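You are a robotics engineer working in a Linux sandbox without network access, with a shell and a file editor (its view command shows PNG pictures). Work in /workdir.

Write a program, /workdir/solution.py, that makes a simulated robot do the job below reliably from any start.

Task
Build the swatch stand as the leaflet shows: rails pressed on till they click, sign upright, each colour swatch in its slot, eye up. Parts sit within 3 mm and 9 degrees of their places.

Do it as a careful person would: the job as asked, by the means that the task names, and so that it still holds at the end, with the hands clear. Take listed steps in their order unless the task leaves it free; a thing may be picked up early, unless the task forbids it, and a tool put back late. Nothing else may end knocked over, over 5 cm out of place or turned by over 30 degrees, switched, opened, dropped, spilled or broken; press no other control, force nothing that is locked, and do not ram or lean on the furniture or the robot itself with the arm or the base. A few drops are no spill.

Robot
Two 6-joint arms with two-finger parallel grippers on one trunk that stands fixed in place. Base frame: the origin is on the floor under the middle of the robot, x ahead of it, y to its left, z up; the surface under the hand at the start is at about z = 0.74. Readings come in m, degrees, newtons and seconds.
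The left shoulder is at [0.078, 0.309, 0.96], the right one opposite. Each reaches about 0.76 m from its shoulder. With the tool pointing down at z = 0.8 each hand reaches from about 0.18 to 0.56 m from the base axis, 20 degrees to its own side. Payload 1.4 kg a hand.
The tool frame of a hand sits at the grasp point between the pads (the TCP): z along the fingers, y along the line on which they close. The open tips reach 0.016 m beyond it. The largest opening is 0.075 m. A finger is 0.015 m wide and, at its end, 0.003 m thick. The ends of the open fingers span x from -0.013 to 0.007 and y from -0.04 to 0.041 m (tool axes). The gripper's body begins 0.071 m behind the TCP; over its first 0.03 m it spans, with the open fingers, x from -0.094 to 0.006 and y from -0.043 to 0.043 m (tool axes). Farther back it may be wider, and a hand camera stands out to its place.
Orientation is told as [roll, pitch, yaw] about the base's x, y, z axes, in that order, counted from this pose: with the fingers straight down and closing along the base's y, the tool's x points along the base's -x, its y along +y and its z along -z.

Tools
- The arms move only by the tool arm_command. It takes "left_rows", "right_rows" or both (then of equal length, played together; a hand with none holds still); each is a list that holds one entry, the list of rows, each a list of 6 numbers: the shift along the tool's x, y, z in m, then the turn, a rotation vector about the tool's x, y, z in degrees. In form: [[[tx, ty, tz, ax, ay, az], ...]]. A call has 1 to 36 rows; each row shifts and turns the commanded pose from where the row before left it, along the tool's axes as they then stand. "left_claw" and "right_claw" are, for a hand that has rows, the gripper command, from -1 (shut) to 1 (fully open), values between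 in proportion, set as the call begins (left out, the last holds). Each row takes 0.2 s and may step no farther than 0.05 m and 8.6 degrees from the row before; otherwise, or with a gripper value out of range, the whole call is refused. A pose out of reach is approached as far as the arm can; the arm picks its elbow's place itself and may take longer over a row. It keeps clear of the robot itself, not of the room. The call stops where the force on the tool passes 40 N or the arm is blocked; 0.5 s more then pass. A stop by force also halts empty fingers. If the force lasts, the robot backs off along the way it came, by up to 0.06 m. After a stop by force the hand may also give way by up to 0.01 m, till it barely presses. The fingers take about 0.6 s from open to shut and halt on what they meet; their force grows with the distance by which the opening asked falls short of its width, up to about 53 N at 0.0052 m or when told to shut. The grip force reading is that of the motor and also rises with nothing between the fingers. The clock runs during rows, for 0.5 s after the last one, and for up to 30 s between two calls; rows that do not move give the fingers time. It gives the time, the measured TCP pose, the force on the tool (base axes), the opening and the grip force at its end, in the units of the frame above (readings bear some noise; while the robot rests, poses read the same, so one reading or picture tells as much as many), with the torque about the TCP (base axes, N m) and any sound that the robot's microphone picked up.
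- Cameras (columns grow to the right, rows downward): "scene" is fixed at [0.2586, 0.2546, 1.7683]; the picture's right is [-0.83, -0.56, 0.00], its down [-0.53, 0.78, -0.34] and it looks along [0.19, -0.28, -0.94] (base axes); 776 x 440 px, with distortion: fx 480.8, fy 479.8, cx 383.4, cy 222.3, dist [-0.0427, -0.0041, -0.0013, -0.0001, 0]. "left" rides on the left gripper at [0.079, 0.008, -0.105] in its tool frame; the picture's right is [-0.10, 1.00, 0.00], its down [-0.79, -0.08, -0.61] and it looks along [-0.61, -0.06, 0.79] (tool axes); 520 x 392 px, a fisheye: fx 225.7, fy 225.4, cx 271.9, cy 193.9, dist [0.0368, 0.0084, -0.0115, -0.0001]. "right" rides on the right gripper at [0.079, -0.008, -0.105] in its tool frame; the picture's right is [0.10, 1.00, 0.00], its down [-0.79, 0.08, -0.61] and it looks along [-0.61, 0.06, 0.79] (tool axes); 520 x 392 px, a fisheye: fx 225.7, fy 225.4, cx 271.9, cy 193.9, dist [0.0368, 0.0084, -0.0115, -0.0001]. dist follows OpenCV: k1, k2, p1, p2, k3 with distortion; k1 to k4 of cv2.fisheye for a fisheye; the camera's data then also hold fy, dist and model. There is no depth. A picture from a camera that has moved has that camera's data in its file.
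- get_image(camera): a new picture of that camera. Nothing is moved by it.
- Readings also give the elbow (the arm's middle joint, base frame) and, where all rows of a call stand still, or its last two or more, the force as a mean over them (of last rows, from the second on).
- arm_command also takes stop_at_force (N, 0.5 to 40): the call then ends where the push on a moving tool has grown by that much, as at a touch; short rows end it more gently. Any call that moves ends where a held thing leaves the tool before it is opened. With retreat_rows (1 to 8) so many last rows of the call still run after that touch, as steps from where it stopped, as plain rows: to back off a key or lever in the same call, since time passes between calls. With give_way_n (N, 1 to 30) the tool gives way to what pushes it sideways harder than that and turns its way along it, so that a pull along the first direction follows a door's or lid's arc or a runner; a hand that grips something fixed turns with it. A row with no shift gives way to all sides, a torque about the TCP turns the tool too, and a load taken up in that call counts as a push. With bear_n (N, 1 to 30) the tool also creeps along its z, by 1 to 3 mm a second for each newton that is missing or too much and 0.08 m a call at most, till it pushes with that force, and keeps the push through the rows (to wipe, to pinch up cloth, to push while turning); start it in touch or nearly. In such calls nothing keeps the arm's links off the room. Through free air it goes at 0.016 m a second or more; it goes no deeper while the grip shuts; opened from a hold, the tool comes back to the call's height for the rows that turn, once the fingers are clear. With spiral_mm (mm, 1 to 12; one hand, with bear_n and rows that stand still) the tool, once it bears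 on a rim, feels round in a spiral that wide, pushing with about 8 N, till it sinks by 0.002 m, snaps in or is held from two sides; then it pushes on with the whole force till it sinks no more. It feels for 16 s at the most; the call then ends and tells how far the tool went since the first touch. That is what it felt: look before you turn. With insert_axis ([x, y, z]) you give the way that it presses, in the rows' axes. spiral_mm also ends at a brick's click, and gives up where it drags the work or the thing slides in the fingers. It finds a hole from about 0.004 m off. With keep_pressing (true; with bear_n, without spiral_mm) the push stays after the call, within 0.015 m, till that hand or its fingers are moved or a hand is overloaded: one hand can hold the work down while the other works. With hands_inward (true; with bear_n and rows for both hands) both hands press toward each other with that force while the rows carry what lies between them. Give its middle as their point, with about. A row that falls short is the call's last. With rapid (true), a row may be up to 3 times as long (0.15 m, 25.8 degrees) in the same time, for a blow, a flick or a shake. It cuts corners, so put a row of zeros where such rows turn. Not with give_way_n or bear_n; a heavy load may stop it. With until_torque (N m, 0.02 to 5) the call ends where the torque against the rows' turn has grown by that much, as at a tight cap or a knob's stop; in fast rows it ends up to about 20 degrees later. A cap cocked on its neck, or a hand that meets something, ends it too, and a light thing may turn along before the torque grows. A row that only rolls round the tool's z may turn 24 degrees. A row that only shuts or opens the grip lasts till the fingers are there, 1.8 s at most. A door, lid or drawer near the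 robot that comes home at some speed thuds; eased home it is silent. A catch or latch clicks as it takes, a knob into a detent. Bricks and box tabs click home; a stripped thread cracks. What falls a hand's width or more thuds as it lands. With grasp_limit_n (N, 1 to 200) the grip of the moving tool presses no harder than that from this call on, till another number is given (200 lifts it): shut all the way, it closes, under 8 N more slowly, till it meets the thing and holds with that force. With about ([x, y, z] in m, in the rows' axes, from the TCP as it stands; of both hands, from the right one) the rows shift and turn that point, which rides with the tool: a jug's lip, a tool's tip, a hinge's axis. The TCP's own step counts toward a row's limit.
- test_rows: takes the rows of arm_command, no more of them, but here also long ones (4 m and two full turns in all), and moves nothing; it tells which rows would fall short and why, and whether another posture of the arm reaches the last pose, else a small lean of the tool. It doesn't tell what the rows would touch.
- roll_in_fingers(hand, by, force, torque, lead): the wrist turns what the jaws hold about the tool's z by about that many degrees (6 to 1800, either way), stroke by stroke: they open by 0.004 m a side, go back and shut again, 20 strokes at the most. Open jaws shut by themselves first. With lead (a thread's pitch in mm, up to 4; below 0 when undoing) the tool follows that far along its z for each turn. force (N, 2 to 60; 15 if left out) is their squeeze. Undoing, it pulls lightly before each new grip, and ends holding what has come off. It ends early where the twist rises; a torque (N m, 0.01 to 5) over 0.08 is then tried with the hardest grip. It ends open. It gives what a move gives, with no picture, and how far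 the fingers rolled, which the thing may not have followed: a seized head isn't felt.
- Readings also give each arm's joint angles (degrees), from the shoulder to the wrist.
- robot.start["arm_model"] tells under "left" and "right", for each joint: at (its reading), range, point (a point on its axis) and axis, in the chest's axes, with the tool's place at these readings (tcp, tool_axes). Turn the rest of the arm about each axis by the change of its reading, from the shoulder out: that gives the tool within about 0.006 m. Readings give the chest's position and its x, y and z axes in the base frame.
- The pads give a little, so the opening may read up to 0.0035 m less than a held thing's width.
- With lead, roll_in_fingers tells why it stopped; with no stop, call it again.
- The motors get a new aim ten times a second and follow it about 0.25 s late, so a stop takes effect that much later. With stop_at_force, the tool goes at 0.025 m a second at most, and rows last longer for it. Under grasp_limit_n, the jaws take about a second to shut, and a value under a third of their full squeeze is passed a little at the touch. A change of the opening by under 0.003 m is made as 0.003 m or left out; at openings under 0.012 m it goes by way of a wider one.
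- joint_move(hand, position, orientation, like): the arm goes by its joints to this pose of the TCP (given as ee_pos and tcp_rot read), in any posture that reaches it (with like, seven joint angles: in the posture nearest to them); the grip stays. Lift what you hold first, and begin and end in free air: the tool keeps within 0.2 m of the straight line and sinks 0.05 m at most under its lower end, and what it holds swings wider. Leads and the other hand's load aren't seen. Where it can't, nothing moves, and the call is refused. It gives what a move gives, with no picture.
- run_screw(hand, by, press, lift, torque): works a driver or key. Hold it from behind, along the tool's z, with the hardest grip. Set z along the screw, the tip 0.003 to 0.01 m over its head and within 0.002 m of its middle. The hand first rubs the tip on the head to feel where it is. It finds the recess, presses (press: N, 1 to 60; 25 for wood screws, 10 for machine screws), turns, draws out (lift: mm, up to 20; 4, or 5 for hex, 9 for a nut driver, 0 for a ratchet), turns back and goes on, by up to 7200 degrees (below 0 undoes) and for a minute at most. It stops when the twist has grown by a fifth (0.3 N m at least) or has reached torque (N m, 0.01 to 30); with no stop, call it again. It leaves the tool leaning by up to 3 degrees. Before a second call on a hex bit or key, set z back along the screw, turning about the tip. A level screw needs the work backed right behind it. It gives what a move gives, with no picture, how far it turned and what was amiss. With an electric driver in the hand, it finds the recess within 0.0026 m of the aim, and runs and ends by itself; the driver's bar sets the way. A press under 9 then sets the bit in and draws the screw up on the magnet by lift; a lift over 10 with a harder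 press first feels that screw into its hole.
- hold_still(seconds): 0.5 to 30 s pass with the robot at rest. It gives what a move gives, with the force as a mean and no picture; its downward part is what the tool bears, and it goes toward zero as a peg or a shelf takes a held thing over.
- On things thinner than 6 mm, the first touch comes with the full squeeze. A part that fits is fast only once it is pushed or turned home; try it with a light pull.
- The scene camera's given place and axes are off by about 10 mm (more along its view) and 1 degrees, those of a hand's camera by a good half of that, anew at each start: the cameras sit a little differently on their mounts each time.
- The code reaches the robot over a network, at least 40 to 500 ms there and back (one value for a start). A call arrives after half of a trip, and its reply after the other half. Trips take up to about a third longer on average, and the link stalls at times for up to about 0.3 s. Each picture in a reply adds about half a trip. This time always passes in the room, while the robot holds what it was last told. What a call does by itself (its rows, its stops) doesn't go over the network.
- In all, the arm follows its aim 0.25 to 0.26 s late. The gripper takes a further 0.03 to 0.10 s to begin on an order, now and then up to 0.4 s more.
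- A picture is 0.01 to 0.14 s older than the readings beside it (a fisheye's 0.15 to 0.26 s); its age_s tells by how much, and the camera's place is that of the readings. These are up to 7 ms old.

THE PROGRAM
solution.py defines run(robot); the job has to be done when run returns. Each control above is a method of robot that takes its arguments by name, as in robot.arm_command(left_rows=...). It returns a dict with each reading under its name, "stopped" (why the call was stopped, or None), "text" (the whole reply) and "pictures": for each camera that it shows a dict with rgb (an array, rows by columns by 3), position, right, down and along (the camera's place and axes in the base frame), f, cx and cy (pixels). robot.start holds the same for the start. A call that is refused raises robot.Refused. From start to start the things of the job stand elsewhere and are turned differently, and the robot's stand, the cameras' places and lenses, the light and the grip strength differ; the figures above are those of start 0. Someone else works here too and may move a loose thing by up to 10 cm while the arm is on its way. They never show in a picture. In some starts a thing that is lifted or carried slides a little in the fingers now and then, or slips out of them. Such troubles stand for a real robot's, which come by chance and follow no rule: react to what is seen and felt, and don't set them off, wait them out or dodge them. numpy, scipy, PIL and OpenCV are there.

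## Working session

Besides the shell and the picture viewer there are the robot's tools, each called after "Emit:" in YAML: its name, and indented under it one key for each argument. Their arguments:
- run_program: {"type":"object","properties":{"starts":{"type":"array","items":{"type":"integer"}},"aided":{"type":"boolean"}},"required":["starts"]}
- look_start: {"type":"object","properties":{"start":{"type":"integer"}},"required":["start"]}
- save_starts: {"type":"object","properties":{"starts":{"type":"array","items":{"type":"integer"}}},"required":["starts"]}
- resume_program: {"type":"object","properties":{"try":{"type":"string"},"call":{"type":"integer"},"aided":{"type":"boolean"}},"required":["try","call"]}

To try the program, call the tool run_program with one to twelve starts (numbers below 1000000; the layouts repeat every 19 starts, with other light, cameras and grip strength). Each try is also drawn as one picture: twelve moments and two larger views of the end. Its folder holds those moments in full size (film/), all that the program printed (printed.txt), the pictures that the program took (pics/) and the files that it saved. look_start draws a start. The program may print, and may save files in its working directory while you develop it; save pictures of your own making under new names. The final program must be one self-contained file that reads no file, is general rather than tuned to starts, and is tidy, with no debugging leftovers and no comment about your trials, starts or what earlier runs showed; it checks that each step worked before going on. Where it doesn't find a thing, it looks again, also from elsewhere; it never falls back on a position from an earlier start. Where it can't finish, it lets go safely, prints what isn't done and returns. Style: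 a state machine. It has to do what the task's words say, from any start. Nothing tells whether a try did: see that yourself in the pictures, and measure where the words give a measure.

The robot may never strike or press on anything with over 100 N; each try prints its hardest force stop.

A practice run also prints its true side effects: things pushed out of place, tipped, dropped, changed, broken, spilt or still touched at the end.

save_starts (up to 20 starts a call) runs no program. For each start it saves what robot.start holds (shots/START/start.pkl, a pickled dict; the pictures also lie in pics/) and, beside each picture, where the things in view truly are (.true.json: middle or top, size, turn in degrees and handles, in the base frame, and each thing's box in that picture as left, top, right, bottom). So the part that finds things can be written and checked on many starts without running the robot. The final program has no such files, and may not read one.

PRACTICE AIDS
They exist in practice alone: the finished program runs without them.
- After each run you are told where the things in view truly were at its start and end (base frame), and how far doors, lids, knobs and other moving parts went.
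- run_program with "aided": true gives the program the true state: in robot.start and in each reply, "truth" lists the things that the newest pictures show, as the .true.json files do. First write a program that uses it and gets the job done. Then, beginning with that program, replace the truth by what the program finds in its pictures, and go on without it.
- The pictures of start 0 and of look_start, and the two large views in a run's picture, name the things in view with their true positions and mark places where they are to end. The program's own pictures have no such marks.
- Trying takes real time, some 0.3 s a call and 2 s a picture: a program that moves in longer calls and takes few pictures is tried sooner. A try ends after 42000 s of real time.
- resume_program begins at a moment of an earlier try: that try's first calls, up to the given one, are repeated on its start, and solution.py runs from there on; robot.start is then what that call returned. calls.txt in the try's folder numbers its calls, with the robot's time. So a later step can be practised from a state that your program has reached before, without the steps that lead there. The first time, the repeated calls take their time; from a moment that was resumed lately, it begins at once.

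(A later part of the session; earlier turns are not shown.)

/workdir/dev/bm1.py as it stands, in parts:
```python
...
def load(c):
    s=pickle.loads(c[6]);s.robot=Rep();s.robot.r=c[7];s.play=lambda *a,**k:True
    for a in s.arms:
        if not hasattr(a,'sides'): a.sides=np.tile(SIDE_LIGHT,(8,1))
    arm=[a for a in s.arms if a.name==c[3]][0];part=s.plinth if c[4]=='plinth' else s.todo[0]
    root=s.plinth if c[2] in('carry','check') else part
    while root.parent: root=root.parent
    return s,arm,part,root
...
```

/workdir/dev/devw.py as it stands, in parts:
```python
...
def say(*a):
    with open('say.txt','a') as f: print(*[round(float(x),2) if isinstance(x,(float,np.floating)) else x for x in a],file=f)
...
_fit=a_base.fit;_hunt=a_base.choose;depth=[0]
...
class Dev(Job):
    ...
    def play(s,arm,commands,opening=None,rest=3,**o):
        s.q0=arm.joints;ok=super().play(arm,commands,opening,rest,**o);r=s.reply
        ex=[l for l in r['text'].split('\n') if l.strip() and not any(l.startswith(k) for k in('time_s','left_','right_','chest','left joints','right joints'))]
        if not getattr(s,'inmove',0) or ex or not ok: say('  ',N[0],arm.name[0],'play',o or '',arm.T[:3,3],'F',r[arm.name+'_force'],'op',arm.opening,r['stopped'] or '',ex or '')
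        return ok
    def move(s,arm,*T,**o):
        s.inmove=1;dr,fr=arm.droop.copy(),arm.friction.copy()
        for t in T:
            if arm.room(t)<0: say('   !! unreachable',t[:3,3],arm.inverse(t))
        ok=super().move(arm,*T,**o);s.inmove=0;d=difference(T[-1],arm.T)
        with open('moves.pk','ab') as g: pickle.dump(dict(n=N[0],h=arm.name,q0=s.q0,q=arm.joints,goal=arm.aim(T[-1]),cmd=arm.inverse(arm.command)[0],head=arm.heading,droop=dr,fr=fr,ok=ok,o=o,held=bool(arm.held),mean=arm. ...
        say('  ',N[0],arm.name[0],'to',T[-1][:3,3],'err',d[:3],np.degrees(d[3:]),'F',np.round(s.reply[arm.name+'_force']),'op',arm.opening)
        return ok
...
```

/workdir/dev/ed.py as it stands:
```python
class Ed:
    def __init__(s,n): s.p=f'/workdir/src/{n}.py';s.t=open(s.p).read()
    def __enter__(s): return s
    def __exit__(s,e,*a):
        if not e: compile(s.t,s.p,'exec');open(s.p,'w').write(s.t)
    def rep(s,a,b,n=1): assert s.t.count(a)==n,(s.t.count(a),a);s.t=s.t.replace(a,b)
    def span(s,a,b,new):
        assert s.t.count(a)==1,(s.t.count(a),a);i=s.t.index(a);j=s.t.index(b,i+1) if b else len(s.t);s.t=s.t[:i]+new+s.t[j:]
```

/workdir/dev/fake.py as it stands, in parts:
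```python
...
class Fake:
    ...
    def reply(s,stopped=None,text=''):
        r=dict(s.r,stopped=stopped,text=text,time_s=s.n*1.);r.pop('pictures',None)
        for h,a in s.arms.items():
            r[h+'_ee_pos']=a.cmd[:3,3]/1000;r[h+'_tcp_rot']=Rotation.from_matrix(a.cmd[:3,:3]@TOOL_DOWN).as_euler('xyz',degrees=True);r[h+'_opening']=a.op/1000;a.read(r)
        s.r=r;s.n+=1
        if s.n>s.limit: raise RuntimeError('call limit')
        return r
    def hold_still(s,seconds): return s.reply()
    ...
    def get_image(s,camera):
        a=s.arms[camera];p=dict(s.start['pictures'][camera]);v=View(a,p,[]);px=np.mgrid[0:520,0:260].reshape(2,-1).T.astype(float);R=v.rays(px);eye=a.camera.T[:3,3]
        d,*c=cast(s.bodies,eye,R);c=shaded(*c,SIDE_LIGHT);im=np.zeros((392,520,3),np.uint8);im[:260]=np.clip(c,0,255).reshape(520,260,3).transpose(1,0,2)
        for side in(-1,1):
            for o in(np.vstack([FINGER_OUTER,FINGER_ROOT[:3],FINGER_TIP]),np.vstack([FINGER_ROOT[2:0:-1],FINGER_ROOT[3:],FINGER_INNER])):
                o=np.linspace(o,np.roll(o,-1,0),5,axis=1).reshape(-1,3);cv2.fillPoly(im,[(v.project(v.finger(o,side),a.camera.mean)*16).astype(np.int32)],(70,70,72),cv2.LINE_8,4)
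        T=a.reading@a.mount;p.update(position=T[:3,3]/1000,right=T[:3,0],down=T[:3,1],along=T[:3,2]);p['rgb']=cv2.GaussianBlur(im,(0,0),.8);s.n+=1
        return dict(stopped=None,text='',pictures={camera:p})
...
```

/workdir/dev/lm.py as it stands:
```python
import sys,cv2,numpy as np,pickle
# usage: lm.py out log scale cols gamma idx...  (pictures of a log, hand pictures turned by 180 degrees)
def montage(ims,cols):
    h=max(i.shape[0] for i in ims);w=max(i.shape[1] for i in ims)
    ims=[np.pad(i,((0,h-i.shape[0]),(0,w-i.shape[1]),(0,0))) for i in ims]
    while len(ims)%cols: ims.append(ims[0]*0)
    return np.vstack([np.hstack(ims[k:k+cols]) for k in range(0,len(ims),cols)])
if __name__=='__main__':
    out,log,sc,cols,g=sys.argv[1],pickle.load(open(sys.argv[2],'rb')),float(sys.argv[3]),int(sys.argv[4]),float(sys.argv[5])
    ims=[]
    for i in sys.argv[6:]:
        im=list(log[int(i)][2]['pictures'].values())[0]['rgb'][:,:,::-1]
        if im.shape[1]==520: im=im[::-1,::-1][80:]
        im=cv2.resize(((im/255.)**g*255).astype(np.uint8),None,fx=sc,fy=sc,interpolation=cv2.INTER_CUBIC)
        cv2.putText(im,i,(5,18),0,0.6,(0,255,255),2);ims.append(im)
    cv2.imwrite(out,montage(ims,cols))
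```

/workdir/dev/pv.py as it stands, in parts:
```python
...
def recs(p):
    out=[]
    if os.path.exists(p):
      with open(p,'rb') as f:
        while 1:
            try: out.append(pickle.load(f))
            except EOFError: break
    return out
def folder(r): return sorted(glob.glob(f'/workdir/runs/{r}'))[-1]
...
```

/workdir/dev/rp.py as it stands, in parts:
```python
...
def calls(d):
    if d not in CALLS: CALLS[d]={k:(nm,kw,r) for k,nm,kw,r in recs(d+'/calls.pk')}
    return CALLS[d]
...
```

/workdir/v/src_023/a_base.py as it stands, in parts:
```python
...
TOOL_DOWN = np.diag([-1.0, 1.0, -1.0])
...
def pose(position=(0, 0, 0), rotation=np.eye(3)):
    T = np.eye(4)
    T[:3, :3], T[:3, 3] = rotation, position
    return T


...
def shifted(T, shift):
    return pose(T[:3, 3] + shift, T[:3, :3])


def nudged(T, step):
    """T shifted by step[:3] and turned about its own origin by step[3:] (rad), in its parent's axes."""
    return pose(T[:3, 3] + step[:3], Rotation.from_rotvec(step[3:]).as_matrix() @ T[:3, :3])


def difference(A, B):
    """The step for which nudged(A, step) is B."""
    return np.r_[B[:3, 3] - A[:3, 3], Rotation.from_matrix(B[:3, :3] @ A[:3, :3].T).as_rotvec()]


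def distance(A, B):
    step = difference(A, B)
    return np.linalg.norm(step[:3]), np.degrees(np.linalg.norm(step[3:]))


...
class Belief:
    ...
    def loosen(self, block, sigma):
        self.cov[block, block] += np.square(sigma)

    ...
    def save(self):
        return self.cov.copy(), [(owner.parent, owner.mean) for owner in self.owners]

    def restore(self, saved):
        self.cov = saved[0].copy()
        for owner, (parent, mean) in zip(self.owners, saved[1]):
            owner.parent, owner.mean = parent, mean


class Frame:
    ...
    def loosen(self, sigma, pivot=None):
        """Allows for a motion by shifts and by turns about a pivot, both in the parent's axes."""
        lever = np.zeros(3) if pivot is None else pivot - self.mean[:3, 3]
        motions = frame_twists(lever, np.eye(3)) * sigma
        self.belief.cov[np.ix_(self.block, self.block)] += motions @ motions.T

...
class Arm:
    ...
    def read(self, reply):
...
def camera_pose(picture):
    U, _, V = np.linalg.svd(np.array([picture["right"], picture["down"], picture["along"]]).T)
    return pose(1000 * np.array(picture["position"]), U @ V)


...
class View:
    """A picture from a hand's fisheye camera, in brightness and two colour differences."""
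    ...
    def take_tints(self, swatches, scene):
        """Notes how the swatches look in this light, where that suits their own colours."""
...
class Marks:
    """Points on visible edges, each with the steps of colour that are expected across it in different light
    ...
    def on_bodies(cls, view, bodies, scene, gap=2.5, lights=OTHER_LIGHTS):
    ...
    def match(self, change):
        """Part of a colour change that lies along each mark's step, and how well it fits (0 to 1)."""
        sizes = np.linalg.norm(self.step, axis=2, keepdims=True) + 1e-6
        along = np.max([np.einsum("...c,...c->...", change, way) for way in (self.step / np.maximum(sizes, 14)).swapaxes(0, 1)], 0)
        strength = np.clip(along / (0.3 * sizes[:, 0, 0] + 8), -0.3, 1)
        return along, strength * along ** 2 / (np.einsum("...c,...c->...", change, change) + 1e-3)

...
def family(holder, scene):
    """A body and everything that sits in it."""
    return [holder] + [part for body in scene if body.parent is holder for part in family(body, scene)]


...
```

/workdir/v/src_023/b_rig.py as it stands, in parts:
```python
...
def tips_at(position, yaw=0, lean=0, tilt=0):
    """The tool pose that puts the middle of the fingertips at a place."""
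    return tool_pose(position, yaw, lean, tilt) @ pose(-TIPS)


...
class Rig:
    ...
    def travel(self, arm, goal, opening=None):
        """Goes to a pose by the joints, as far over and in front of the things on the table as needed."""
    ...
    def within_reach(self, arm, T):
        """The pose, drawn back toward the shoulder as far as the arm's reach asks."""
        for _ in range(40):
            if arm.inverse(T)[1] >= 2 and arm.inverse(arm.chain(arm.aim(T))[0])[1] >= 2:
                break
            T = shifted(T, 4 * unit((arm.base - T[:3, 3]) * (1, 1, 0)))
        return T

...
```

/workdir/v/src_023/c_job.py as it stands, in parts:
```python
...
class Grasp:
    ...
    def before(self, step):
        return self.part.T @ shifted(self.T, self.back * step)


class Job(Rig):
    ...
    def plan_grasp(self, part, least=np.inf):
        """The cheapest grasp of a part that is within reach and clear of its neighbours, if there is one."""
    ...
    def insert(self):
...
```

View /workdir/v/a.png

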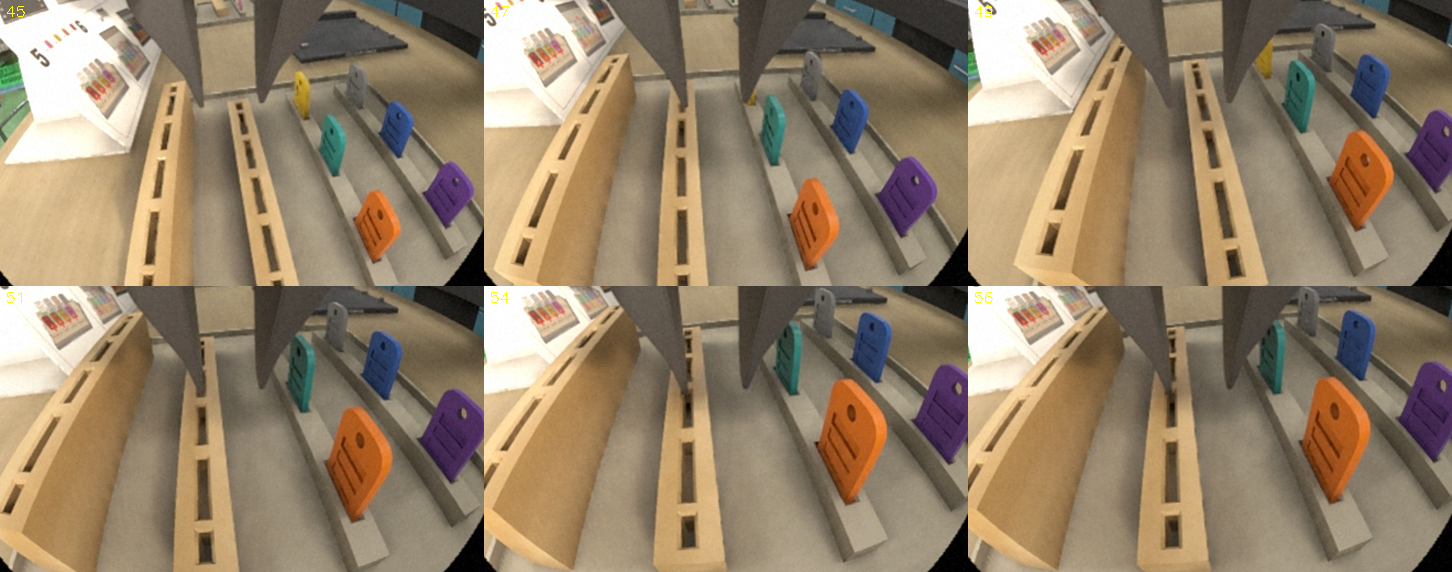

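```bash
cd /workdir/dev; cat > os0.py <<'E'
from rp import *
def rd(r,n):
    roll,pitch,yaw=r[n+'_tcp_rot'];return pose(1000*np.array(r[n+'_ee_pos']),rz(yaw)@ry(pitch)@rx(roll)@TOOL_DOWN)
rows=[]
for d in sorted(glob.glob('/workdir/runs/02[0-3]*')):
    C=recs(d+'/calls.pk');last=None;mount={}
    for k,nm,kw,r in C:
        if nm!='get_image':last=r;continue
        if last is None: continue
        n=kw['camera'];M=inv(rd(last,n))@camera_pose(r['pictures'][n]);mount.setdefault(n,M)
        j=last[n+'_joint angles'];rows.append((int(d.split('start')[1]),k,distance(M,mount[n])[0],j[1],j[3],j[4],j[5]-90,j[6],n=='left'))
rows=np.array(rows);np.save('/tmp/os.npy',rows)
for lo,hi in((0,20),(20,25),(25,30),(30,35),(35,40),(40,50),(50,70),(70,180)):
    s=''
    for a,b in((0,70),(70,78),(78,82),(82,85),(85,90)):
        m=(rows[:,4]>=lo)&(rows[:,4]<hi)&(rows[:,5]>=a)&(rows[:,5]<b);s+=f'  {(rows[m,2]>2.5).sum():3d}/{(rows[m,2]>1.2).sum():3d}/{m.sum():4d}'
    print(lo,hi,s)
np.set_printoptions(precision=0)
for r in rows[rows[:,2]>4]: print(r,end=' ')
E
OMP_NUM_THREADS=1 python3 os0.py
```

```text
0 20     0/  0/   0    0/  0/   0    0/  0/   0    1/  2/   2    0/  0/   0
20 25     0/  3/   4    0/  3/   5    0/  0/   1    0/  0/   0    1/  3/   3
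25 30     0/  1/   2    0/ 15/  22    0/ 16/  18    0/  3/   3    0/  2/   3
30 35     0/ 13/  19    0/ 18/  20    0/  5/   7    0/  6/  12    1/  3/   6
35 40     0/ 21/  33    2/ 10/  13    0/  6/   9    0/  4/   6    0/  1/   2
40 50     0/ 42/  76    0/ 23/  42    0/ 10/  20    0/  5/  11    0/  5/   7
50 70     0/126/ 317    0/ 28/  50    0/  2/   2    0/  3/   3    0/  1/   1
70 180     0/562/3074    0/  0/   3    0/  0/   0    0/  0/   0    0/  0/   0
[208.  54.   6.  82.  18.  85. -19. -92.   1.] 
```

```bash
cd /workdir/dev; cat > os1.py <<'E'
import numpy as np,glob,re
rows=np.load('/tmp/os.npy');R={}
for r in rows: R.setdefault((int(r[0]),int(r[1])),r)
out=[]
for d in sorted(glob.glob('/workdir/runs/02[13]*')):
    st=int(d.split('start')[1]);seen=set();state=''
    for l in open(d+'/say.txt'):
        if l.startswith('=='): state=l.split()[2]
        m=re.match(r'\s+see (\d+) (tray\S*|plinth\S*) ([\d.-]+) (OK|FAIL) (\d+) d \[([^\]]*)\]',l)
        if m and int(m[1]) not in seen and int(m[5])>250 and (st,int(m[1])) in R and state in('pick','draw_plinth','draw_tray','return_trays'):
            seen.add(int(m[1]));r=R[st,int(m[1])];out.append((st,int(m[1]),float(m[3]),np.linalg.norm(list(map(float,m[6].split()))),r[4],r[5],r[2]))
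out=np.array(out);np.set_printoptions(precision=1,suppress=True,linewidth=200)
for lo,hi in((0,25),(25,30),(30,35),(35,40),(40,45),(45,50),(50,60),(60,70),(70,180)):
    m=(out[:,4]>=lo)&(out[:,4]<hi);o=out[m];print(lo,hi,m.sum(),'score<.55',(o[:,2]<.55).sum(),'d pct',np.percentile(o[:,3],(50,80,95,100)))
print(out[(out[:,4]<60)&((out[:,2]<.55)|(out[:,3]>4.5))])
E
python3 os1.py
```

```text
0 25 9 score<.55 3 d pct [1.5 4.4 7.6 8.5]
25 30 34 score<.55 0 d pct [1.2 2.3 3.  4.5]
30 35 39 score<.55 1 d pct [1.  2.8 3.9 5.6]
35 40 42 score<.55 2 d pct [1.3 2.1 4.4 4.9]
40 45 66 score<.55 0 d pct [ 1.   3.   4.5 10.4]
45 50 42 score<.55 0 d pct [1.4 2.5 3.8 6. ]
50 60 103 score<.55 1 d pct [ 1.5  2.4  5.1 10.9]
60 70 84 score<.55 1 d pct [1.3 2.2 3.  4.3]
70 180 651 score<.55 6 d pct [1.2 2.  3.5 8.8]
[[101.   47.    0.9   4.9  37.7  79.9   1.6]
 [206.   32.    0.7   4.9  37.3  47.4   0.9]
 [206.   60.    0.9   8.5  21.9  74.    1.2]
 [206.   63.    0.9   6.4  24.4  70.7   1.3]
 [206.  207.    0.9  10.4  42.7  79.7   1.3]
 [206.  209.    0.9   6.   50.6  71.4   1.2]
 [206.  212.    0.8   5.2  53.7  66.9   0.8]
 [206.  296.    0.9   7.4  41.5  80.4   1. ]
 [206.  298.    0.9   5.2  51.2  72.    1.1]
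 [206.  301.    0.8   4.7  56.3  65.7   1. ]
 [206.  465.    0.4   0.   24.   87.2   2. ]
 [206.  468.    0.4   0.   39.4  78.9   1.1]
 [206.  498.    0.4   2.3  37.8  78.9   0.9]
 [207.   32.    0.8   4.5  26.1  70.9   1.2]
 [207.   48.    0.9   6.   47.2  69.5   0.6]
 [207.   50.    0.    0.   56.1  58.3   0.8]
 [208.   32.    0.8   4.5  44.9  50.5   1.4]
 [208.   47.    0.5   0.   31.3  85.3   1.5]
 [208.   51.    0.2   0.   22.2  85.7   1.4]
 [208.   56.    0.1   0.   17.1  83.4   1.3]
 [208.   67.    0.8  10.9  56.5  68.    1.9]
 [208.   69.    0.8   7.9  50.5  65.3   1.6]
 [208.   72.    0.8   5.2  51.   64.5   1.3]
 [208.   87.    0.8   5.6  32.5  84.5   1.1]
 [208.   89.    0.9   6.9  41.1  74.7   1.2]]
```

```bash
cd /workdir; cat > solution.py <<'E'
import sys;sys.path.insert(0,'/workdir/dev')
import devw
from devw import *
class X(Dev):
    def exp(s):
        arm=s.arms[0];tray=s.trays[arm];fam=family(tray,s.scene)
        g=s.plan_grasp(s.todo[0])
        def series(n,tag):
            for k in range(n):
                st=s.belief.save();p=s.robot.get_image(camera='left')['pictures']['left']
                v=View(arm,p,s.scene);v.take_tints(fam[1:],s.scene);s.belief.cov[:]=0;s.belief.loosen(arm.block[12:],np.radians([.5,1,1,2,.5,.5]))
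                C=arm.camera.T;q=devw._fit(v,fam,lambda:Marks.on_bodies(v,fam,s.scene),0.1)
                say(tag,k,q,'seen',(arm.camera.T-C)[:3,3],'read',(camera_pose(p)-arm.reading@arm.mount)[:3,3],p['age_s'])
                s.belief.restore(st)
        s.travel(arm,s.within_reach(arm,g.before(60)),g.opening);say(arm.joints)
        series(8,'a')
        r=s.robot.hold_still(seconds=5);arm.read(r);series(4,'b')
        s.move(arm,shifted(arm.T,(-15,0,0)));say(arm.joints);series(5,'c')
        s.move(arm,g.before(25));say(arm.joints);series(5,'d')
        s.move(arm,shifted(arm.T,(-100,0,80)))
        for k in range(2):
            T=arm.command;R=Rotation.from_matrix(T[:3,:3]@TOOL_DOWN).as_euler('xyz',degrees=True)
            r=s.robot.joint_move(hand='left',position=list(T[:3,3]/1000),orientation=list(R),like=s.reply['left_joint angles']);say(r['text'][-200:],r['time_s']-s.reply['time_s']);s.reply=r
            A=arm.reading;arm.read(r);say('jm',difference(A,arm.reading)[:3],difference(T,arm.reading)[:3])
            s.move(arm,shifted(arm.T,(-30,30,20)))
def run(robot): devw.run(robot,X,'exp')
E
echo 023_start208/ck_0043_pick.pk > dev/resume.txt; grep -n "" runs/023_start208/calls.txt | sed -n '42,46p' | cut -c1-100
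```

```text
42:42 122.2 s get_image
43:43 126.6 s arm_command
44:44 132.7 s arm_command
45:45 132.8 s get_image
46:46 134.2 s arm_command
```

Emit:
resume_program:
  try: "023_start208"
  call: 43

```text
start 208: the program ran to its end; ended at 158 s after 31 calls; force stops 0; side effects: none; picture: runs/024_start208/film.png
truly, at the start (base frame, m): swatch stand plinth middle [0.496, -0.018, 0.753], turned -104.0 degrees; colour swatch middle [0.435, -0.375, 0.769], turned -90.0 degrees; colour swatch middle [0.502, 0.354, 0.769], turned -91.0 degrees; colour swatch middle [0.5, 0.214, 0.769], turned -91.0 degrees; colour swatch middle [0.495, -0.235, 0.769], turned -90.0 degrees; colour swatch middle [0.435, -0.235, 0.769], turned -90.0 degrees; colour swatch middle [0.501, 0.284, 0.769], turned -91.0 degrees; colour swatch middle [0.441, 0.285, 0.769], turned -91.0 degrees; colour swatch middle [0.442, 0.355, 0.769], turned -91.0 degrees; colour swatch middle [0.495, -0.305, 0.769], turned -90.0 degrees; colour swatch middle [0.44, 0.215, 0.769], turned -91.0 degrees; colour swatch middle [0.435, -0.305, 0.769], turned -90.0 degrees; colour swatch middle [0.495, -0.375, 0.769], turned -90.0 degrees; header sign middle [0.62, -0.305, 0.808], turned -90.0 degrees; low rail middle [0.561, 0.283, 0.752], turned -91.0 degrees; middle rail middle [0.546, -0.331, 0.755], turned -88.0 degrees
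truly, at the end (base frame, m): swatch stand plinth middle [0.353, 0.001, 0.753], turned -179.0 degrees; colour swatch middle [0.435, -0.375, 0.769], turned -90.0 degrees; colour swatch middle [0.394, 0.356, 0.769], turned -88.0 degrees; colour swatch middle [0.398, 0.216, 0.769], turned -88.0 degrees; colour swatch middle [0.495, -0.235, 0.769], turned -90.0 degrees; colour swatch middle [0.435, -0.235, 0.769], turned -90.0 degrees; colour swatch middle [0.395, 0.286, 0.769], turned -88.0 degrees; colour swatch middle [0.336, 0.284, 0.769], turned -88.0 degrees; colour swatch middle [0.334, 0.355, 0.769], turned -88.0 degrees; colour swatch middle [0.495, -0.305, 0.769], turned -90.0 degrees; colour swatch middle [0.337, 0.214, 0.769], turned -88.0 degrees; colour swatch middle [0.435, -0.305, 0.769], turned -90.0 degrees; colour swatch middle [0.495, -0.375, 0.769], turned -90.0 degrees; header sign middle [0.62, -0.305, 0.808], turned -90.0 degrees; low rail middle [0.457, 0.288, 0.752], turned -88.0 degrees; middle rail middle [0.546, -0.331, 0.755], turned -88.0 degrees
Not done: low rail, middle rail, high rail, white swatch, grey swatch, brown swatch, black swatch, green swatch, teal swatch, blue swatch, purple swatch, red swatch, orange swatch, yellow swatch, pink swatch, sign
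```

```bash
cd /workdir; rm dev/resume.txt; cut -c1-220 runs/024_start208/say.txt
```

```text
== 43 exp t 126.6 cpu 0.45
   44 l to [575.8 260.4 821.2] err [-2.4 -0.8 -5. ] [ 0.   1.1 -0.2] F [12.  2.  1.] op 31.7
[ -0.3  70.7  30.6  85.7 -19.5 -92. ]
a 0 0.81 seen [ 6.5 -0.  14. ] read [ 0.9 -0.1 -0.3] 0.21
a 1 0.71 seen [-2.7  0.5 -1.5] read [ 0.9 -0.1 -0.4] 0.21
a 2 0.4 seen [-10.5   0.2 -11.3] read [-0.2 -0.1 -2.4] 0.19
a 3 0.69 seen [-11.3   1.  -14.5] read [-0.2 -0.2 -2.4] 0.2
a 4 0.67 seen [-11.4   0.7 -14.2] read [-0.2 -0.2 -2.4] 0.21
a 5 0.68 seen [-11.    0.8 -13.4] read [-0.2 -0.2 -2.4] 0.23
a 6 0.67 seen [-11.3   0.6 -13.7] read [-0.2 -0.2 -2.4] 0.22
a 7 0.39 seen [-10.8   2.2 -12. ] read [-0.2 -0.2 -2.4] 0.21
b 0 0.39 seen [-9.7 -0.3 -9.6] read [ 1.2 -0.3 -0.6] 0.2
b 1 0.38 seen [-9.8 -0.1 -9.6] read [ 1.2 -0.3 -0.6] 0.22
b 2 0.39 seen [-9.7 -0.3 -9.5] read [ 1.2 -0.3 -0.6] 0.22
b 3 0.41 seen [-9.7 -0.4 -9.6] read [ 1.1 -0.3 -0.6] 0.21
   58 l to [556.7 259.5 814.5] err [14.2 -2.2 17. ] [-0.4 -4.7 -0.2] F [-14.  -1.  -0.] op 31.5
[ -0.5  60.4  47.3  75.  -19.6 -91.9]
c 0 0.53 seen [-19.9   0.5 -27.2] read [-2.2 -0.1 -4.6] 0.2
c 1 0.59 seen [-21.8   2.4 -25.8] read [-7.7  0.3 -9.8] 0.22
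c 2 0.78 seen [-12.4   0.7 -11.4] read [-4.4  0.1 -5.6] 0.21
c 3 0.77 seen [-10.7   0.7  -9.1] read [-4.5  0.1 -5.5] 0.2
c 4 0.77 seen [-10.8   0.7  -9. ] read [-4.4  0.1 -5.5] 0.2
   64 l to [579.8 260.1 786.2] err [-13.3   2.  -19. ] [0.4 4.1 0.2] F [15.  1. -1.] op 31.7
[  0.1  75.2  32.8  81.9 -19.3 -91.7]
d 0 0.7 seen [ 2.9 -1.   8.9] read [ 3.4 -0.1  1.8] 0.22
d 1 0.58 seen [ 0.1 -0.9  3. ] read [10.9 -0.2 10.9] 0.21
d 2 0.51 seen [-0.1 -0.9  1.8] read [11.  -0.2 10.8] 0.22
d 3 0.51 seen [0.3 0.4 2.3] read [11.  -0.2 10.8] 0.2
d 4 0.52 seen [-0.1 -1.2  1.7] read [11.  -0.2 10.8] 0.2
   70 l to [466.5 262.1 847.3] err [0.2 0.9 4.7] [ 0.  -2.3 -0.1] F [-9. -0. -2.] op 31.7
ight_joint angles: [-6.0, 0.7, 0.0, 113.9, 53.3, 87.0, -5.8]
right_elbow: [0.0829, -0.302, 1.2241]
chest position: [0.0001, 0.0, 0.9602]
chest axes: [[1.0, 0.0, 0.0], [0.0, 1.0, 0.0], [0.0, 0.0, 1.0]] 0.9
jm [-2.   0.   0.3] [-0.6  1.1  1.6]
   72 l to [434.8 293.1 872.1] err [ 1.3 -0.6 -1.3] [0.  0.2 0.2] F [ 2.  1. -0.] op 31.7
ight_joint angles: [-6.0, 0.7, 0.0, 113.9, 53.3, 87.0, -5.8]
right_elbow: [0.0829, -0.302, 1.2241]
chest position: [0.0001, 0.0, 0.9602]
chest axes: [[1.0, 0.0, 0.0], [0.0, 1.0, 0.0], [0.0, 0.0, 1.0]] 0.8
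jm [-1.2  0.6  0.3] [ 1.6 -1.  -1.8]
   74 l to [404.9 323.2 890.9] err [ 0.2 -0.4  0.2] [-0.  -0.   0.1] F [ 1. -0. -0.] op 31.7
left off [-2.6 -1.5  0.8 -5.9 -0.5  1.2] sag [ 0.   0.9  1.9  3.   1.  -0. ] fr [0.2 0.2 0.1 0.1 0.2 0.3] mount [  88.8    9.8 -101.8]
right off [-2.4  0.8 -0.6  1.9 -1.   2.3] sag [ 0.  -0.1  0.4  1.1  1.5  0. ] fr [0.1 0.3 0.3 0.3 0.3 0.3] mount [  80.9  -12.2 -111.7]
end 74 t 158.4 cpu 5.55 plinth [357.6 -12.9 740.1] 178.4
```

```bash
cd /workdir; python3 dev/pv.py 024_start208 1.0 4 0,0,520,392 -45 -46 -47 -49 -54 -59 -63 -69
```

```text
(no output)
```

View /workdir/v/a.png

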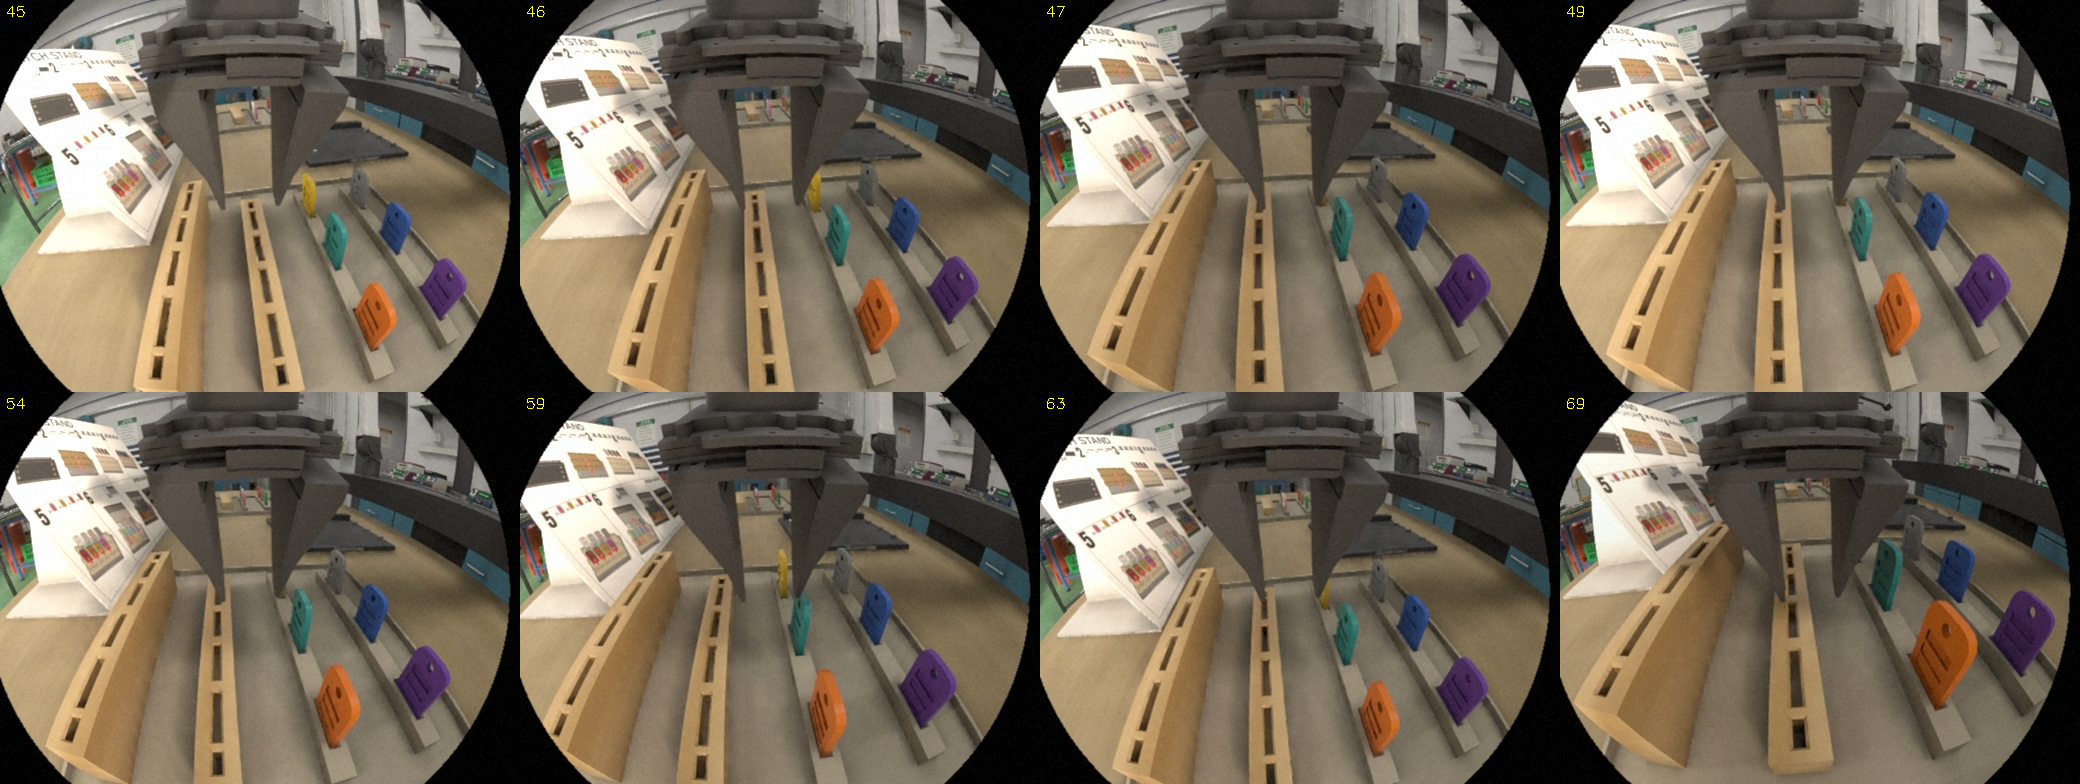

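```bash
cd /workdir; cat > solution.py <<'E'
import sys;sys.path.insert(0,'/workdir/dev')
import devw
from devw import *
class X(Dev):
    def exp(s):
        arm=s.arms[0];g=s.plan_grasp(s.todo[0]);home=arm.T
        def still(tag,n=5):
            out=[];R0=arm.command
            for k in range(n):
                Rig.play(s,arm,[],rest=1+k%3);d=difference(R0,arm.reading);out.append(f'({d[0]:.0f},{d[2]:.0f},{np.degrees(d[4]):.1f})')
            say('   ',tag,arm.joints[1:4].round(),*out,s.reply['left_force'])
        def pics():
            out=[]
            for k in range(2):
                p=s.robot.get_image(camera='left')['pictures']['left'];out.append((camera_pose(p)-arm.reading@arm.mount)[:3,3]);time.sleep(.3)
            say('   pics',*out)
        dr=arm.droop.copy()
        for back,pace in((0,45),(0,15),(15,45),(30,45),(50,45),(15,15)):
            T=shifted(s.within_reach(arm,g.before(80)),(-back,0,0));say('case',back,pace)
            arm.droop=dr.copy();t=s.reply['time_s']
            s.move(arm,shifted(T,(-90,0,30)),pace=40,free=False);s.move(arm,T,pace=pace,free=False);pics();still('',6)
        T=s.within_reach(arm,g.before(80));s.move(arm,T,pace=45,free=False);still('x',3)
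        for k in range(3):
            r=s.robot.hold_still(seconds=1+.3*k);arm.read(r);say('hold',difference(arm.command,arm.reading)[:3])
        still('y',4)
        p=s.robot.get_image(camera='left')['pictures']['left'];say({k:v for k,v in p.items() if k!='rgb'})
def run(robot): devw.run(robot,X,'exp')
E
echo 023_start208/ck_0043_pick.pk > dev/resume.txt
```

```text
(no output)
```

Emit:
resume_program:
  try: "023_start208"
  call: 43

```text
start 208: the program ran to its end; ended at 212 s after 72 calls; force stops 0; side effects: none; picture: runs/025_start208/film.png
truly, at the start (base frame, m): swatch stand plinth middle [0.496, -0.018, 0.753], turned -104.0 degrees; colour swatch middle [0.435, -0.375, 0.769], turned -90.0 degrees; colour swatch middle [0.502, 0.354, 0.769], turned -91.0 degrees; colour swatch middle [0.5, 0.214, 0.769], turned -91.0 degrees; colour swatch middle [0.495, -0.235, 0.769], turned -90.0 degrees; colour swatch middle [0.435, -0.235, 0.769], turned -90.0 degrees; colour swatch middle [0.501, 0.284, 0.769], turned -91.0 degrees; colour swatch middle [0.441, 0.285, 0.769], turned -91.0 degrees; colour swatch middle [0.442, 0.355, 0.769], turned -91.0 degrees; colour swatch middle [0.495, -0.305, 0.769], turned -90.0 degrees; colour swatch middle [0.44, 0.215, 0.769], turned -91.0 degrees; colour swatch middle [0.435, -0.305, 0.769], turned -90.0 degrees; colour swatch middle [0.495, -0.375, 0.769], turned -90.0 degrees; header sign middle [0.62, -0.305, 0.808], turned -90.0 degrees; low rail middle [0.561, 0.283, 0.752], turned -91.0 degrees; middle rail middle [0.546, -0.331, 0.755], turned -88.0 degrees
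truly, at the end (base frame, m): swatch stand plinth middle [0.353, 0.001, 0.753], turned -179.0 degrees; colour swatch middle [0.435, -0.375, 0.769], turned -90.0 degrees; colour swatch middle [0.502, 0.354, 0.769], turned -91.0 degrees; colour swatch middle [0.5, 0.214, 0.769], turned -91.0 degrees; colour swatch middle [0.495, -0.235, 0.769], turned -90.0 degrees; colour swatch middle [0.435, -0.235, 0.769], turned -90.0 degrees; colour swatch middle [0.501, 0.284, 0.769], turned -91.0 degrees; colour swatch middle [0.441, 0.285, 0.769], turned -91.0 degrees; colour swatch middle [0.442, 0.355, 0.769], turned -91.0 degrees; colour swatch middle [0.495, -0.305, 0.769], turned -90.0 degrees; colour swatch middle [0.44, 0.215, 0.769], turned -91.0 degrees; colour swatch middle [0.435, -0.305, 0.769], turned -90.0 degrees; colour swatch middle [0.495, -0.375, 0.769], turned -90.0 degrees; header sign middle [0.62, -0.305, 0.808], turned -90.0 degrees; low rail middle [0.561, 0.283, 0.752], turned -91.0 degrees; middle rail middle [0.546, -0.331, 0.755], turned -88.0 degrees
Not done: low rail, middle rail, high rail, white swatch, grey swatch, brown swatch, black swatch, green swatch, teal swatch, blue swatch, purple swatch, red swatch, orange swatch, yellow swatch, pink swatch, sign
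```

```bash
cd /workdir; rm dev/resume.txt; cut -c1-400 runs/025_start208/say.txt
```

```text
== 43 exp t 126.6 cpu 0.34
case 0 45
   44 l to [477.8 261.  871.2] err [ 1.2 -1.3  1. ] [-0.1 -0.1  0.2] F [-1.  1.  0.] op 75.0
   45 l to [567.8 261.  841.2] err [ -7.2   0.9 -17.1] [ 0.1  3.1 -0.1] F [17.  1. -1.] op 75.0
   pics [ 0.4 -0.3  0.5] [ 2.9 -0.1  1.3]
     [68. 35. 86.] (-6,-15,2.6) (-6,-15,2.6) (-6,-15,2.5) (-6,-15,2.5) (-6,-14,2.5) (-6,-14,2.5) [15.2, 0.3, 0.2]
case 0 15
   54 l to [477.8 261.  871.2] err [ 3. -1.  3.] [-0.  -2.3 -0. ] F [-10.  -0.  -2.] op 75.0
   55 l to [567.8 261.  841.2] err [ -3.    0.7 -11.1] [ 0.2  1.9 -0. ] F [ 8. -1.  1.] op 75.0
   pics [ 1.3 -0.1  1.7] [ 1.  -0.2  0.7]
     [67. 34. 86.] (-5,-10,2.1) (-5,-10,2.1) (-5,-10,2.1) (-5,-10,2.1) (-5,-10,2.1) (-5,-10,2.1) [12.2, 0.8, 0.9]
case 15 45
   64 l to [462.8 261.  871.2] err [ 3.5 -1.7  2.1] [-0.3 -2.1 -0.1] F [-8. -0. -2.] op 75.0
   65 l to [552.8 261.  841.2] err [ 0.7  1.5 -1.6] [ 0.2  0.4 -0.1] F [8. 0. 1.] op 75.0
   pics [ 1.1  0.  -0.5] [ 1.   0.  -0.6]
     [59. 47. 80.] (-0,-0,0.4) (-0,-0,0.4) (-0,-0,0.4) (-0,-0,0.4) (-0,-1,0.5) (-1,-1,0.5) [5.7, -0.7, 1.8]
case 30 45
   74 l to [447.8 261.  871.2] err [-3.2  0.1 -9.7] [ 0.1  0.5 -0.3] F [-3.  0. -3.] op 75.0
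   75 l to [537.8 261.  841.2] err [ 2.5 -1.7  3.2] [-0.2 -0.6 -0.2] F [ 1. -1.  1.] op 75.0
   pics [ 1.  -0.  -0.6] [ 1.  -0.  -0.6]
     [53. 57. 75.] (2,4,-0.6) (2,4,-0.6) (2,4,-0.6) (2,4,-0.6) (2,4,-0.6) (2,4,-0.6) [-0.3, 0.0, 1.1]
case 50 45
   84 l to [427.8 261.  871.2] err [-2.7  0.4 -5.5] [ 0.1  0.1 -0.3] F [-4. -0. -3.] op 75.0
   85 l to [517.8 261.  841.2] err [2.8 0.5 3.1] [ 0.1 -0.7 -0.1] F [-1. -0.  1.] op 75.0
   pics [ 0.9 -0.4 -0.1] [ 0.9 -0.4 -0.1]
     [48. 67. 70.] (2,4,-0.7) (2,4,-0.6) (2,4,-0.6) (2,4,-0.6) (2,4,-0.6) (2,4,-0.6) [-0.1, -0.8, 0.0]
case 15 15
   94 l to [462.8 261.  871.2] err [ 3.4 -1.5 -0.3] [ 0.1 -0.9 -0.3] F [ 2.  2. -0.] op 75.0
   95 l to [552.8 261.  841.2] err [1.4 0.  3.2] [-0.1 -0.1 -0.2] F [ 6. -1.  2.] op 75.0
   pics [ 1.1 -0.2 -0.6] [ 1.1 -0.2 -0.6]
     [59. 47. 80.] (1,4,-0.1) (1,4,-0.0) (0,4,-0.0) (0,4,-0.0) (0,4,-0.0) (0,4,-0.0) [3.6, 0.2, 1.6]
   104 l to [567.8 261.  841.2] err [ -4.5   1.2 -15.4] [0.3 2.4 0.2] F [16.  0. -1.] op 75.0
    x [68. 34. 86.] (-6,-15,2.6) (-6,-15,2.6) (-6,-15,2.6) [15.0, 0.4, -0.3]
hold [ -6.1  -1.  -14.6]
hold [ -6.1  -1.  -14.4]
hold [ -6.1  -0.9 -14.3]
    y [68. 34. 87.] (-6,-14,2.6) (-6,-14,2.6) (-6,-14,2.6) (-6,-14,2.6) [14.0, 0.8, 0.1]
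{'position': array([0.6, 0.4, 0.9]), 'right': array([ 1. , -0.1, -0.1]), 'down': array([ 0. , -0.5,  0.8]), 'along': array([-0.2, -0.8, -0.5]), 'f': 225.7, 'cx': 271.9, 'cy': 193.9, 'fy': 225.4, 'dist': array([ 0.,  0., -0., -0.]), 'model': 'fisheye', 'age_s': 0.196}
left off [-2.6 -1.5  0.8 -5.9 -0.5  1.2] sag [ 0.   0.9  1.9  3.   1.  -0. ] fr [0.2 0.3 0.2 0.3 0.3 0.2] mount [  88.8    9.8 -101.8]
right off [-2.4  0.8 -0.6  1.9 -1.   2.3] sag [ 0.  -0.1  0.4  1.1  1.5  0. ] fr [0.1 0.3 0.3 0.3 0.3 0.3] mount [  80.9  -12.2 -111.7]
end 115 t 211.9 cpu 0.85 plinth [357.6 -12.9 740.1] 178.4
```

```bash
cd /workdir; ls runs/025_start208/film; python3 - <<'E'
import cv2,glob
f=sorted(glob.glob('runs/025_start208/film/*'));a=cv2.imread(f[-1]);print(a.shape);b=cv2.imread(f[6]);cv2.imwrite('v/a.png',cv2.hconcat([a,b]))
E
cd dev; python3 - <<'E'
from rp import *
for m in recs(folder('025_start208')+'/moves.pk'):
    print(m['n'],'cmd',m['cmd'].round(1)[1:4],'q-cmd',(m['q']-m['cmd']).round(1),'q0',m['q0'].round()[1:4])
C=calls(folder('025_start208'))
for k in (44,45,48,54,55,64,65,74,75):print(k,C[k][2]['time_s'],C[k][2]['left_joint angles'],C[k][2]['left_moment'],len(C[k][1]['left_rows'][0]))
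E
```

```text
00_122s.png
01_130s.png
02_137s.png
03_145s.png
04_154s.png
05_163s.png
06_172s.png
07_181s.png
08_191s.png
09_201s.png
10_212s.png
11_212s.png
(400, 640, 3)
44 cmd [37.1 79.8 69. ] q-cmd [ 0.1 -0.3  0.1 -0.2  0.1  0.7] q0 [  2. 113.  61.]
45 cmd [65.4 35.6 85. ] q-cmd [-0.1  2.8 -1.7  2.  -0.3  0.1] q0 [37. 80. 69.]
54 cmd [36.5 80.3 68.4] q-cmd [ 0.1 -1.5  2.1 -2.3 -0.1  0. ] q0 [68. 35. 86.]
55 cmd [65.4 35.6 85. ] q-cmd [-0.1  2.3 -2.2  1.7 -0.2  0.2] q0 [35. 82. 66.]
64 cmd [33.2 85.6 66.3] q-cmd [ 0.1 -1.   1.5 -1.9  0.1 -0. ] q0 [67. 34. 86.]
65 cmd [58.9 48.1 79. ] q-cmd [-0.   0.6 -1.   0.7 -0.1  0.1] q0 [32. 87. 64.]
74 cmd [29.9 90.7 64.5] q-cmd [ 0.2  0.7  1.5 -1.   0.4 -0.3] q0 [59. 47. 80.]
75 cmd [53.9 57.4 74.7] q-cmd [-0.3 -0.4 -0.2 -0.1  0.1  0.3] q0 [31. 92. 64.]
84 cmd [25.8 97.  62.3] q-cmd [ 0.2  0.2  1.3 -0.6 -0.2 -0.5] q0 [53. 57. 75.]
85 cmd [48.4 67.5 70.1] q-cmd [-0.1 -0.5 -0.  -0.2 -0.1  0.1] q0 [26. 98. 62.]
94 cmd [33.2 85.6 66.3] q-cmd [-0.   0.2 -0.  -0.4  0.4 -0.2] q0 [48. 67. 70.]
95 cmd [58.9 48.1 79. ] q-cmd [-0.1  0.  -1.   0.8  0.2  0.1] q0 [33. 86. 66.]
104 cmd [65.4 35.6 85. ] q-cmd [-0.1  2.6 -1.7  1.4 -0.   0.1] q0 [59. 47. 80.]
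44 130.4 [0.8, 36.8, 0.0, 79.9, 68.9, 70.4, -91.0] [-0.01, -0.01, 0.01] 15
45 132.3 [-0.1, 68.1, 0.0, 34.0, 86.9, 70.5, -92.1] [0.0, 0.13, 0.01] 6
48 134.2 [-0.1, 67.8, 0.0, 34.5, 86.2, 70.5, -92.1] [-0.03, 0.15, 0.01] 1
54 141.6 [0.9, 35.0, 0.0, 82.3, 66.1, 70.7, -91.2] [0.03, -0.13, 0.02] 6
55 144.5 [-0.1, 67.7, 0.0, 33.5, 86.7, 70.6, -92.0] [0.11, 0.03, 0.03] 10
64 153.8 [1.0, 32.2, 0.0, 87.0, 64.5, 70.4, -91.1] [0.03, -0.15, 0.01] 6
65 155.6 [-0.1, 59.4, 0.0, 47.3, 79.7, 70.7, -92.1] [0.0, 0.1, -0.02] 6
74 164.9 [1.0, 30.6, 0.0, 92.2, 63.5, 70.6, -91.2] [0.02, -0.11, -0.04] 6
75 166.8 [0.2, 53.4, 0.0, 57.3, 74.5, 70.4, -91.9] [0.02, 0.03, 0.0] 6
```

View /workdir/v/a.png

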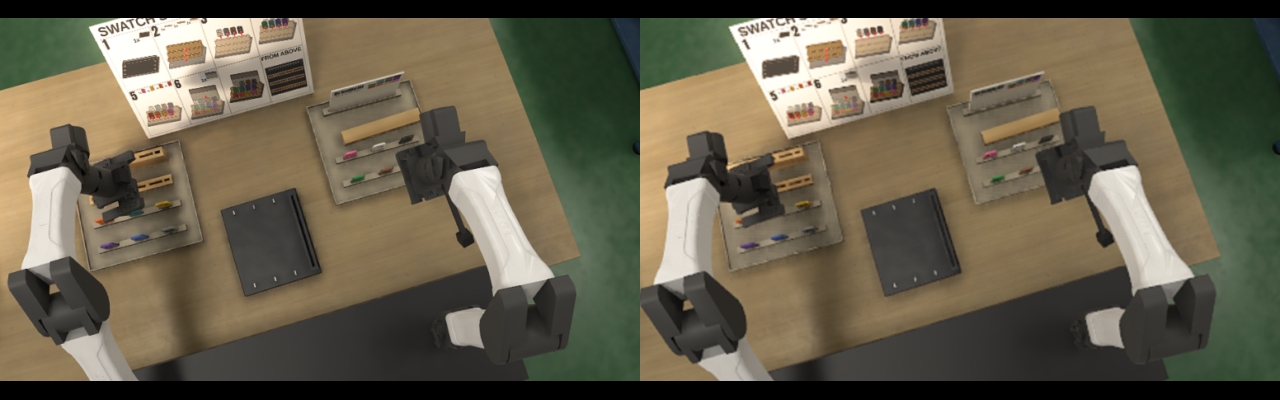

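```bash
cd /workdir/dev; python3 - <<'E'
from ed import Ed
with Ed('b_rig') as e:
    e.rep('''def row_between(A, B):''','''def eased(poses):
    """The same way in steps that grow at its start and shrink at its end, so that the soft joints do not swing."""
    last = len(poses) - 1
    shares = np.cumsum(np.convolve(np.ones(last), EASE / EASE.sum()))
    steps = np.minimum(shares.astype(int), last - 1)
    return poses[:1] + [nudged(poses[k], difference(poses[k], poses[k + 1]) * (share - k)) for k, share in zip(steps, shares)]


def row_between(A, B):''')
    e.rep('DRAG = 0.15\n','DRAG = 0.15\nEASE = np.array([1, 1, 1, 1])\n')
    e.rep('''        joints = start
        for before, T''','''        poses, joints = eased(poses), start
        for before, T''')
E
cd ..; cat > solution.py <<'E'
import sys;sys.path.insert(0,'/workdir/dev')
import devw
from devw import *
class X(Dev):
    def exp(s):
        arm=s.arms[0];rnd=np.random.default_rng(0);res={}
        dr,fr=arm.droop.copy(),arm.friction.copy()
        far=s.within_reach(arm,tips_at((640,280,890),-90,20));near=tips_at((350,20,860),0,20)
        for ease in([1],[1,1,1],[1,1,1,1,1],[1,2,3,3,2,1]):
            b_rig.EASE=np.array(ease);arm.droop,arm.friction=dr.copy(),fr.copy();rnd=np.random.default_rng(0)
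            for rep in range(4):
                for tag,T in(('far',far),('near',near)):
                    T=shifted(T,(-rnd.uniform(0,12),rnd.uniform(-20,20),0))
                    for k,(dz,pace) in enumerate(((0,45),(-35,35),(-46,30),(-60,3 if tag=='near' else 10))):
                        G=shifted(T,(*rnd.normal(0,1,2),dz));Rig.move(s,arm,G,pace=pace);res.setdefault((tag,k),[]).append(difference(G,arm.T)[:3])
            say(ease,'fr',arm.friction,'t',s.reply['time_s'])
            for k,v in res.items(): say('   ',k,'rms',np.sqrt(np.mean(np.square(v),0)),'mean',np.mean(v,0))
            res={}
def run(robot): devw.run(robot,X,'exp')
E
echo 023_start208/ck_0043_pick.pk > dev/resume.txt
```

```text
(no output)
```

Emit:
resume_program:
  try: "023_start208"
  call: 43

```text
start 208: the program ran to its end; ended at 484 s after 128 calls; force stops 0; side effects: none; picture: runs/026_start208/film.png
truly, at the start (base frame, m): swatch stand plinth middle [0.496, -0.018, 0.753], turned -104.0 degrees; colour swatch middle [0.435, -0.375, 0.769], turned -90.0 degrees; colour swatch middle [0.502, 0.354, 0.769], turned -91.0 degrees; colour swatch middle [0.5, 0.214, 0.769], turned -91.0 degrees; colour swatch middle [0.495, -0.235, 0.769], turned -90.0 degrees; colour swatch middle [0.435, -0.235, 0.769], turned -90.0 degrees; colour swatch middle [0.501, 0.284, 0.769], turned -91.0 degrees; colour swatch middle [0.441, 0.285, 0.769], turned -91.0 degrees; colour swatch middle [0.442, 0.355, 0.769], turned -91.0 degrees; colour swatch middle [0.495, -0.305, 0.769], turned -90.0 degrees; colour swatch middle [0.44, 0.215, 0.769], turned -91.0 degrees; colour swatch middle [0.435, -0.305, 0.769], turned -90.0 degrees; colour swatch middle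 [0.495, -0.375, 0.769], turned -90.0 degrees; header sign middle [0.62, -0.305, 0.808], turned -90.0 degrees; low rail middle [0.561, 0.283, 0.752], turned -91.0 degrees; middle rail middle [0.546, -0.331, 0.755], turned -88.0 degrees
truly, at the end (base frame, m): swatch stand plinth middle [0.353, 0.001, 0.753], turned -179.0 degrees; colour swatch middle [0.435, -0.375, 0.769], turned -90.0 degrees; colour swatch middle [0.502, 0.354, 0.769], turned -91.0 degrees; colour swatch middle [0.5, 0.214, 0.769], turned -91.0 degrees; colour swatch middle [0.495, -0.235, 0.769], turned -90.0 degrees; colour swatch middle [0.435, -0.235, 0.769], turned -90.0 degrees; colour swatch middle [0.501, 0.284, 0.769], turned -91.0 degrees; colour swatch middle [0.441, 0.285, 0.769], turned -91.0 degrees; colour swatch middle [0.442, 0.355, 0.769], turned -91.0 degrees; colour swatch middle [0.495, -0.305, 0.769], turned -90.0 degrees; colour swatch middle [0.44, 0.215, 0.769], turned -91.0 degrees; colour swatch middle [0.435, -0.305, 0.769], turned -90.0 degrees; colour swatch middle [0.495, -0.375, 0.769], turned -90.0 degrees; header sign middle [0.62, -0.305, 0.808], turned -90.0 degrees; low rail middle [0.561, 0.283, 0.752], turned -91.0 degrees; middle rail middle [0.546, -0.331, 0.755], turned -88.0 degrees
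Not done: low rail, middle rail, high rail, white swatch, grey swatch, brown swatch, black swatch, green swatch, teal swatch, blue swatch, purple swatch, red swatch, orange swatch, yellow swatch, pink swatch, sign
```

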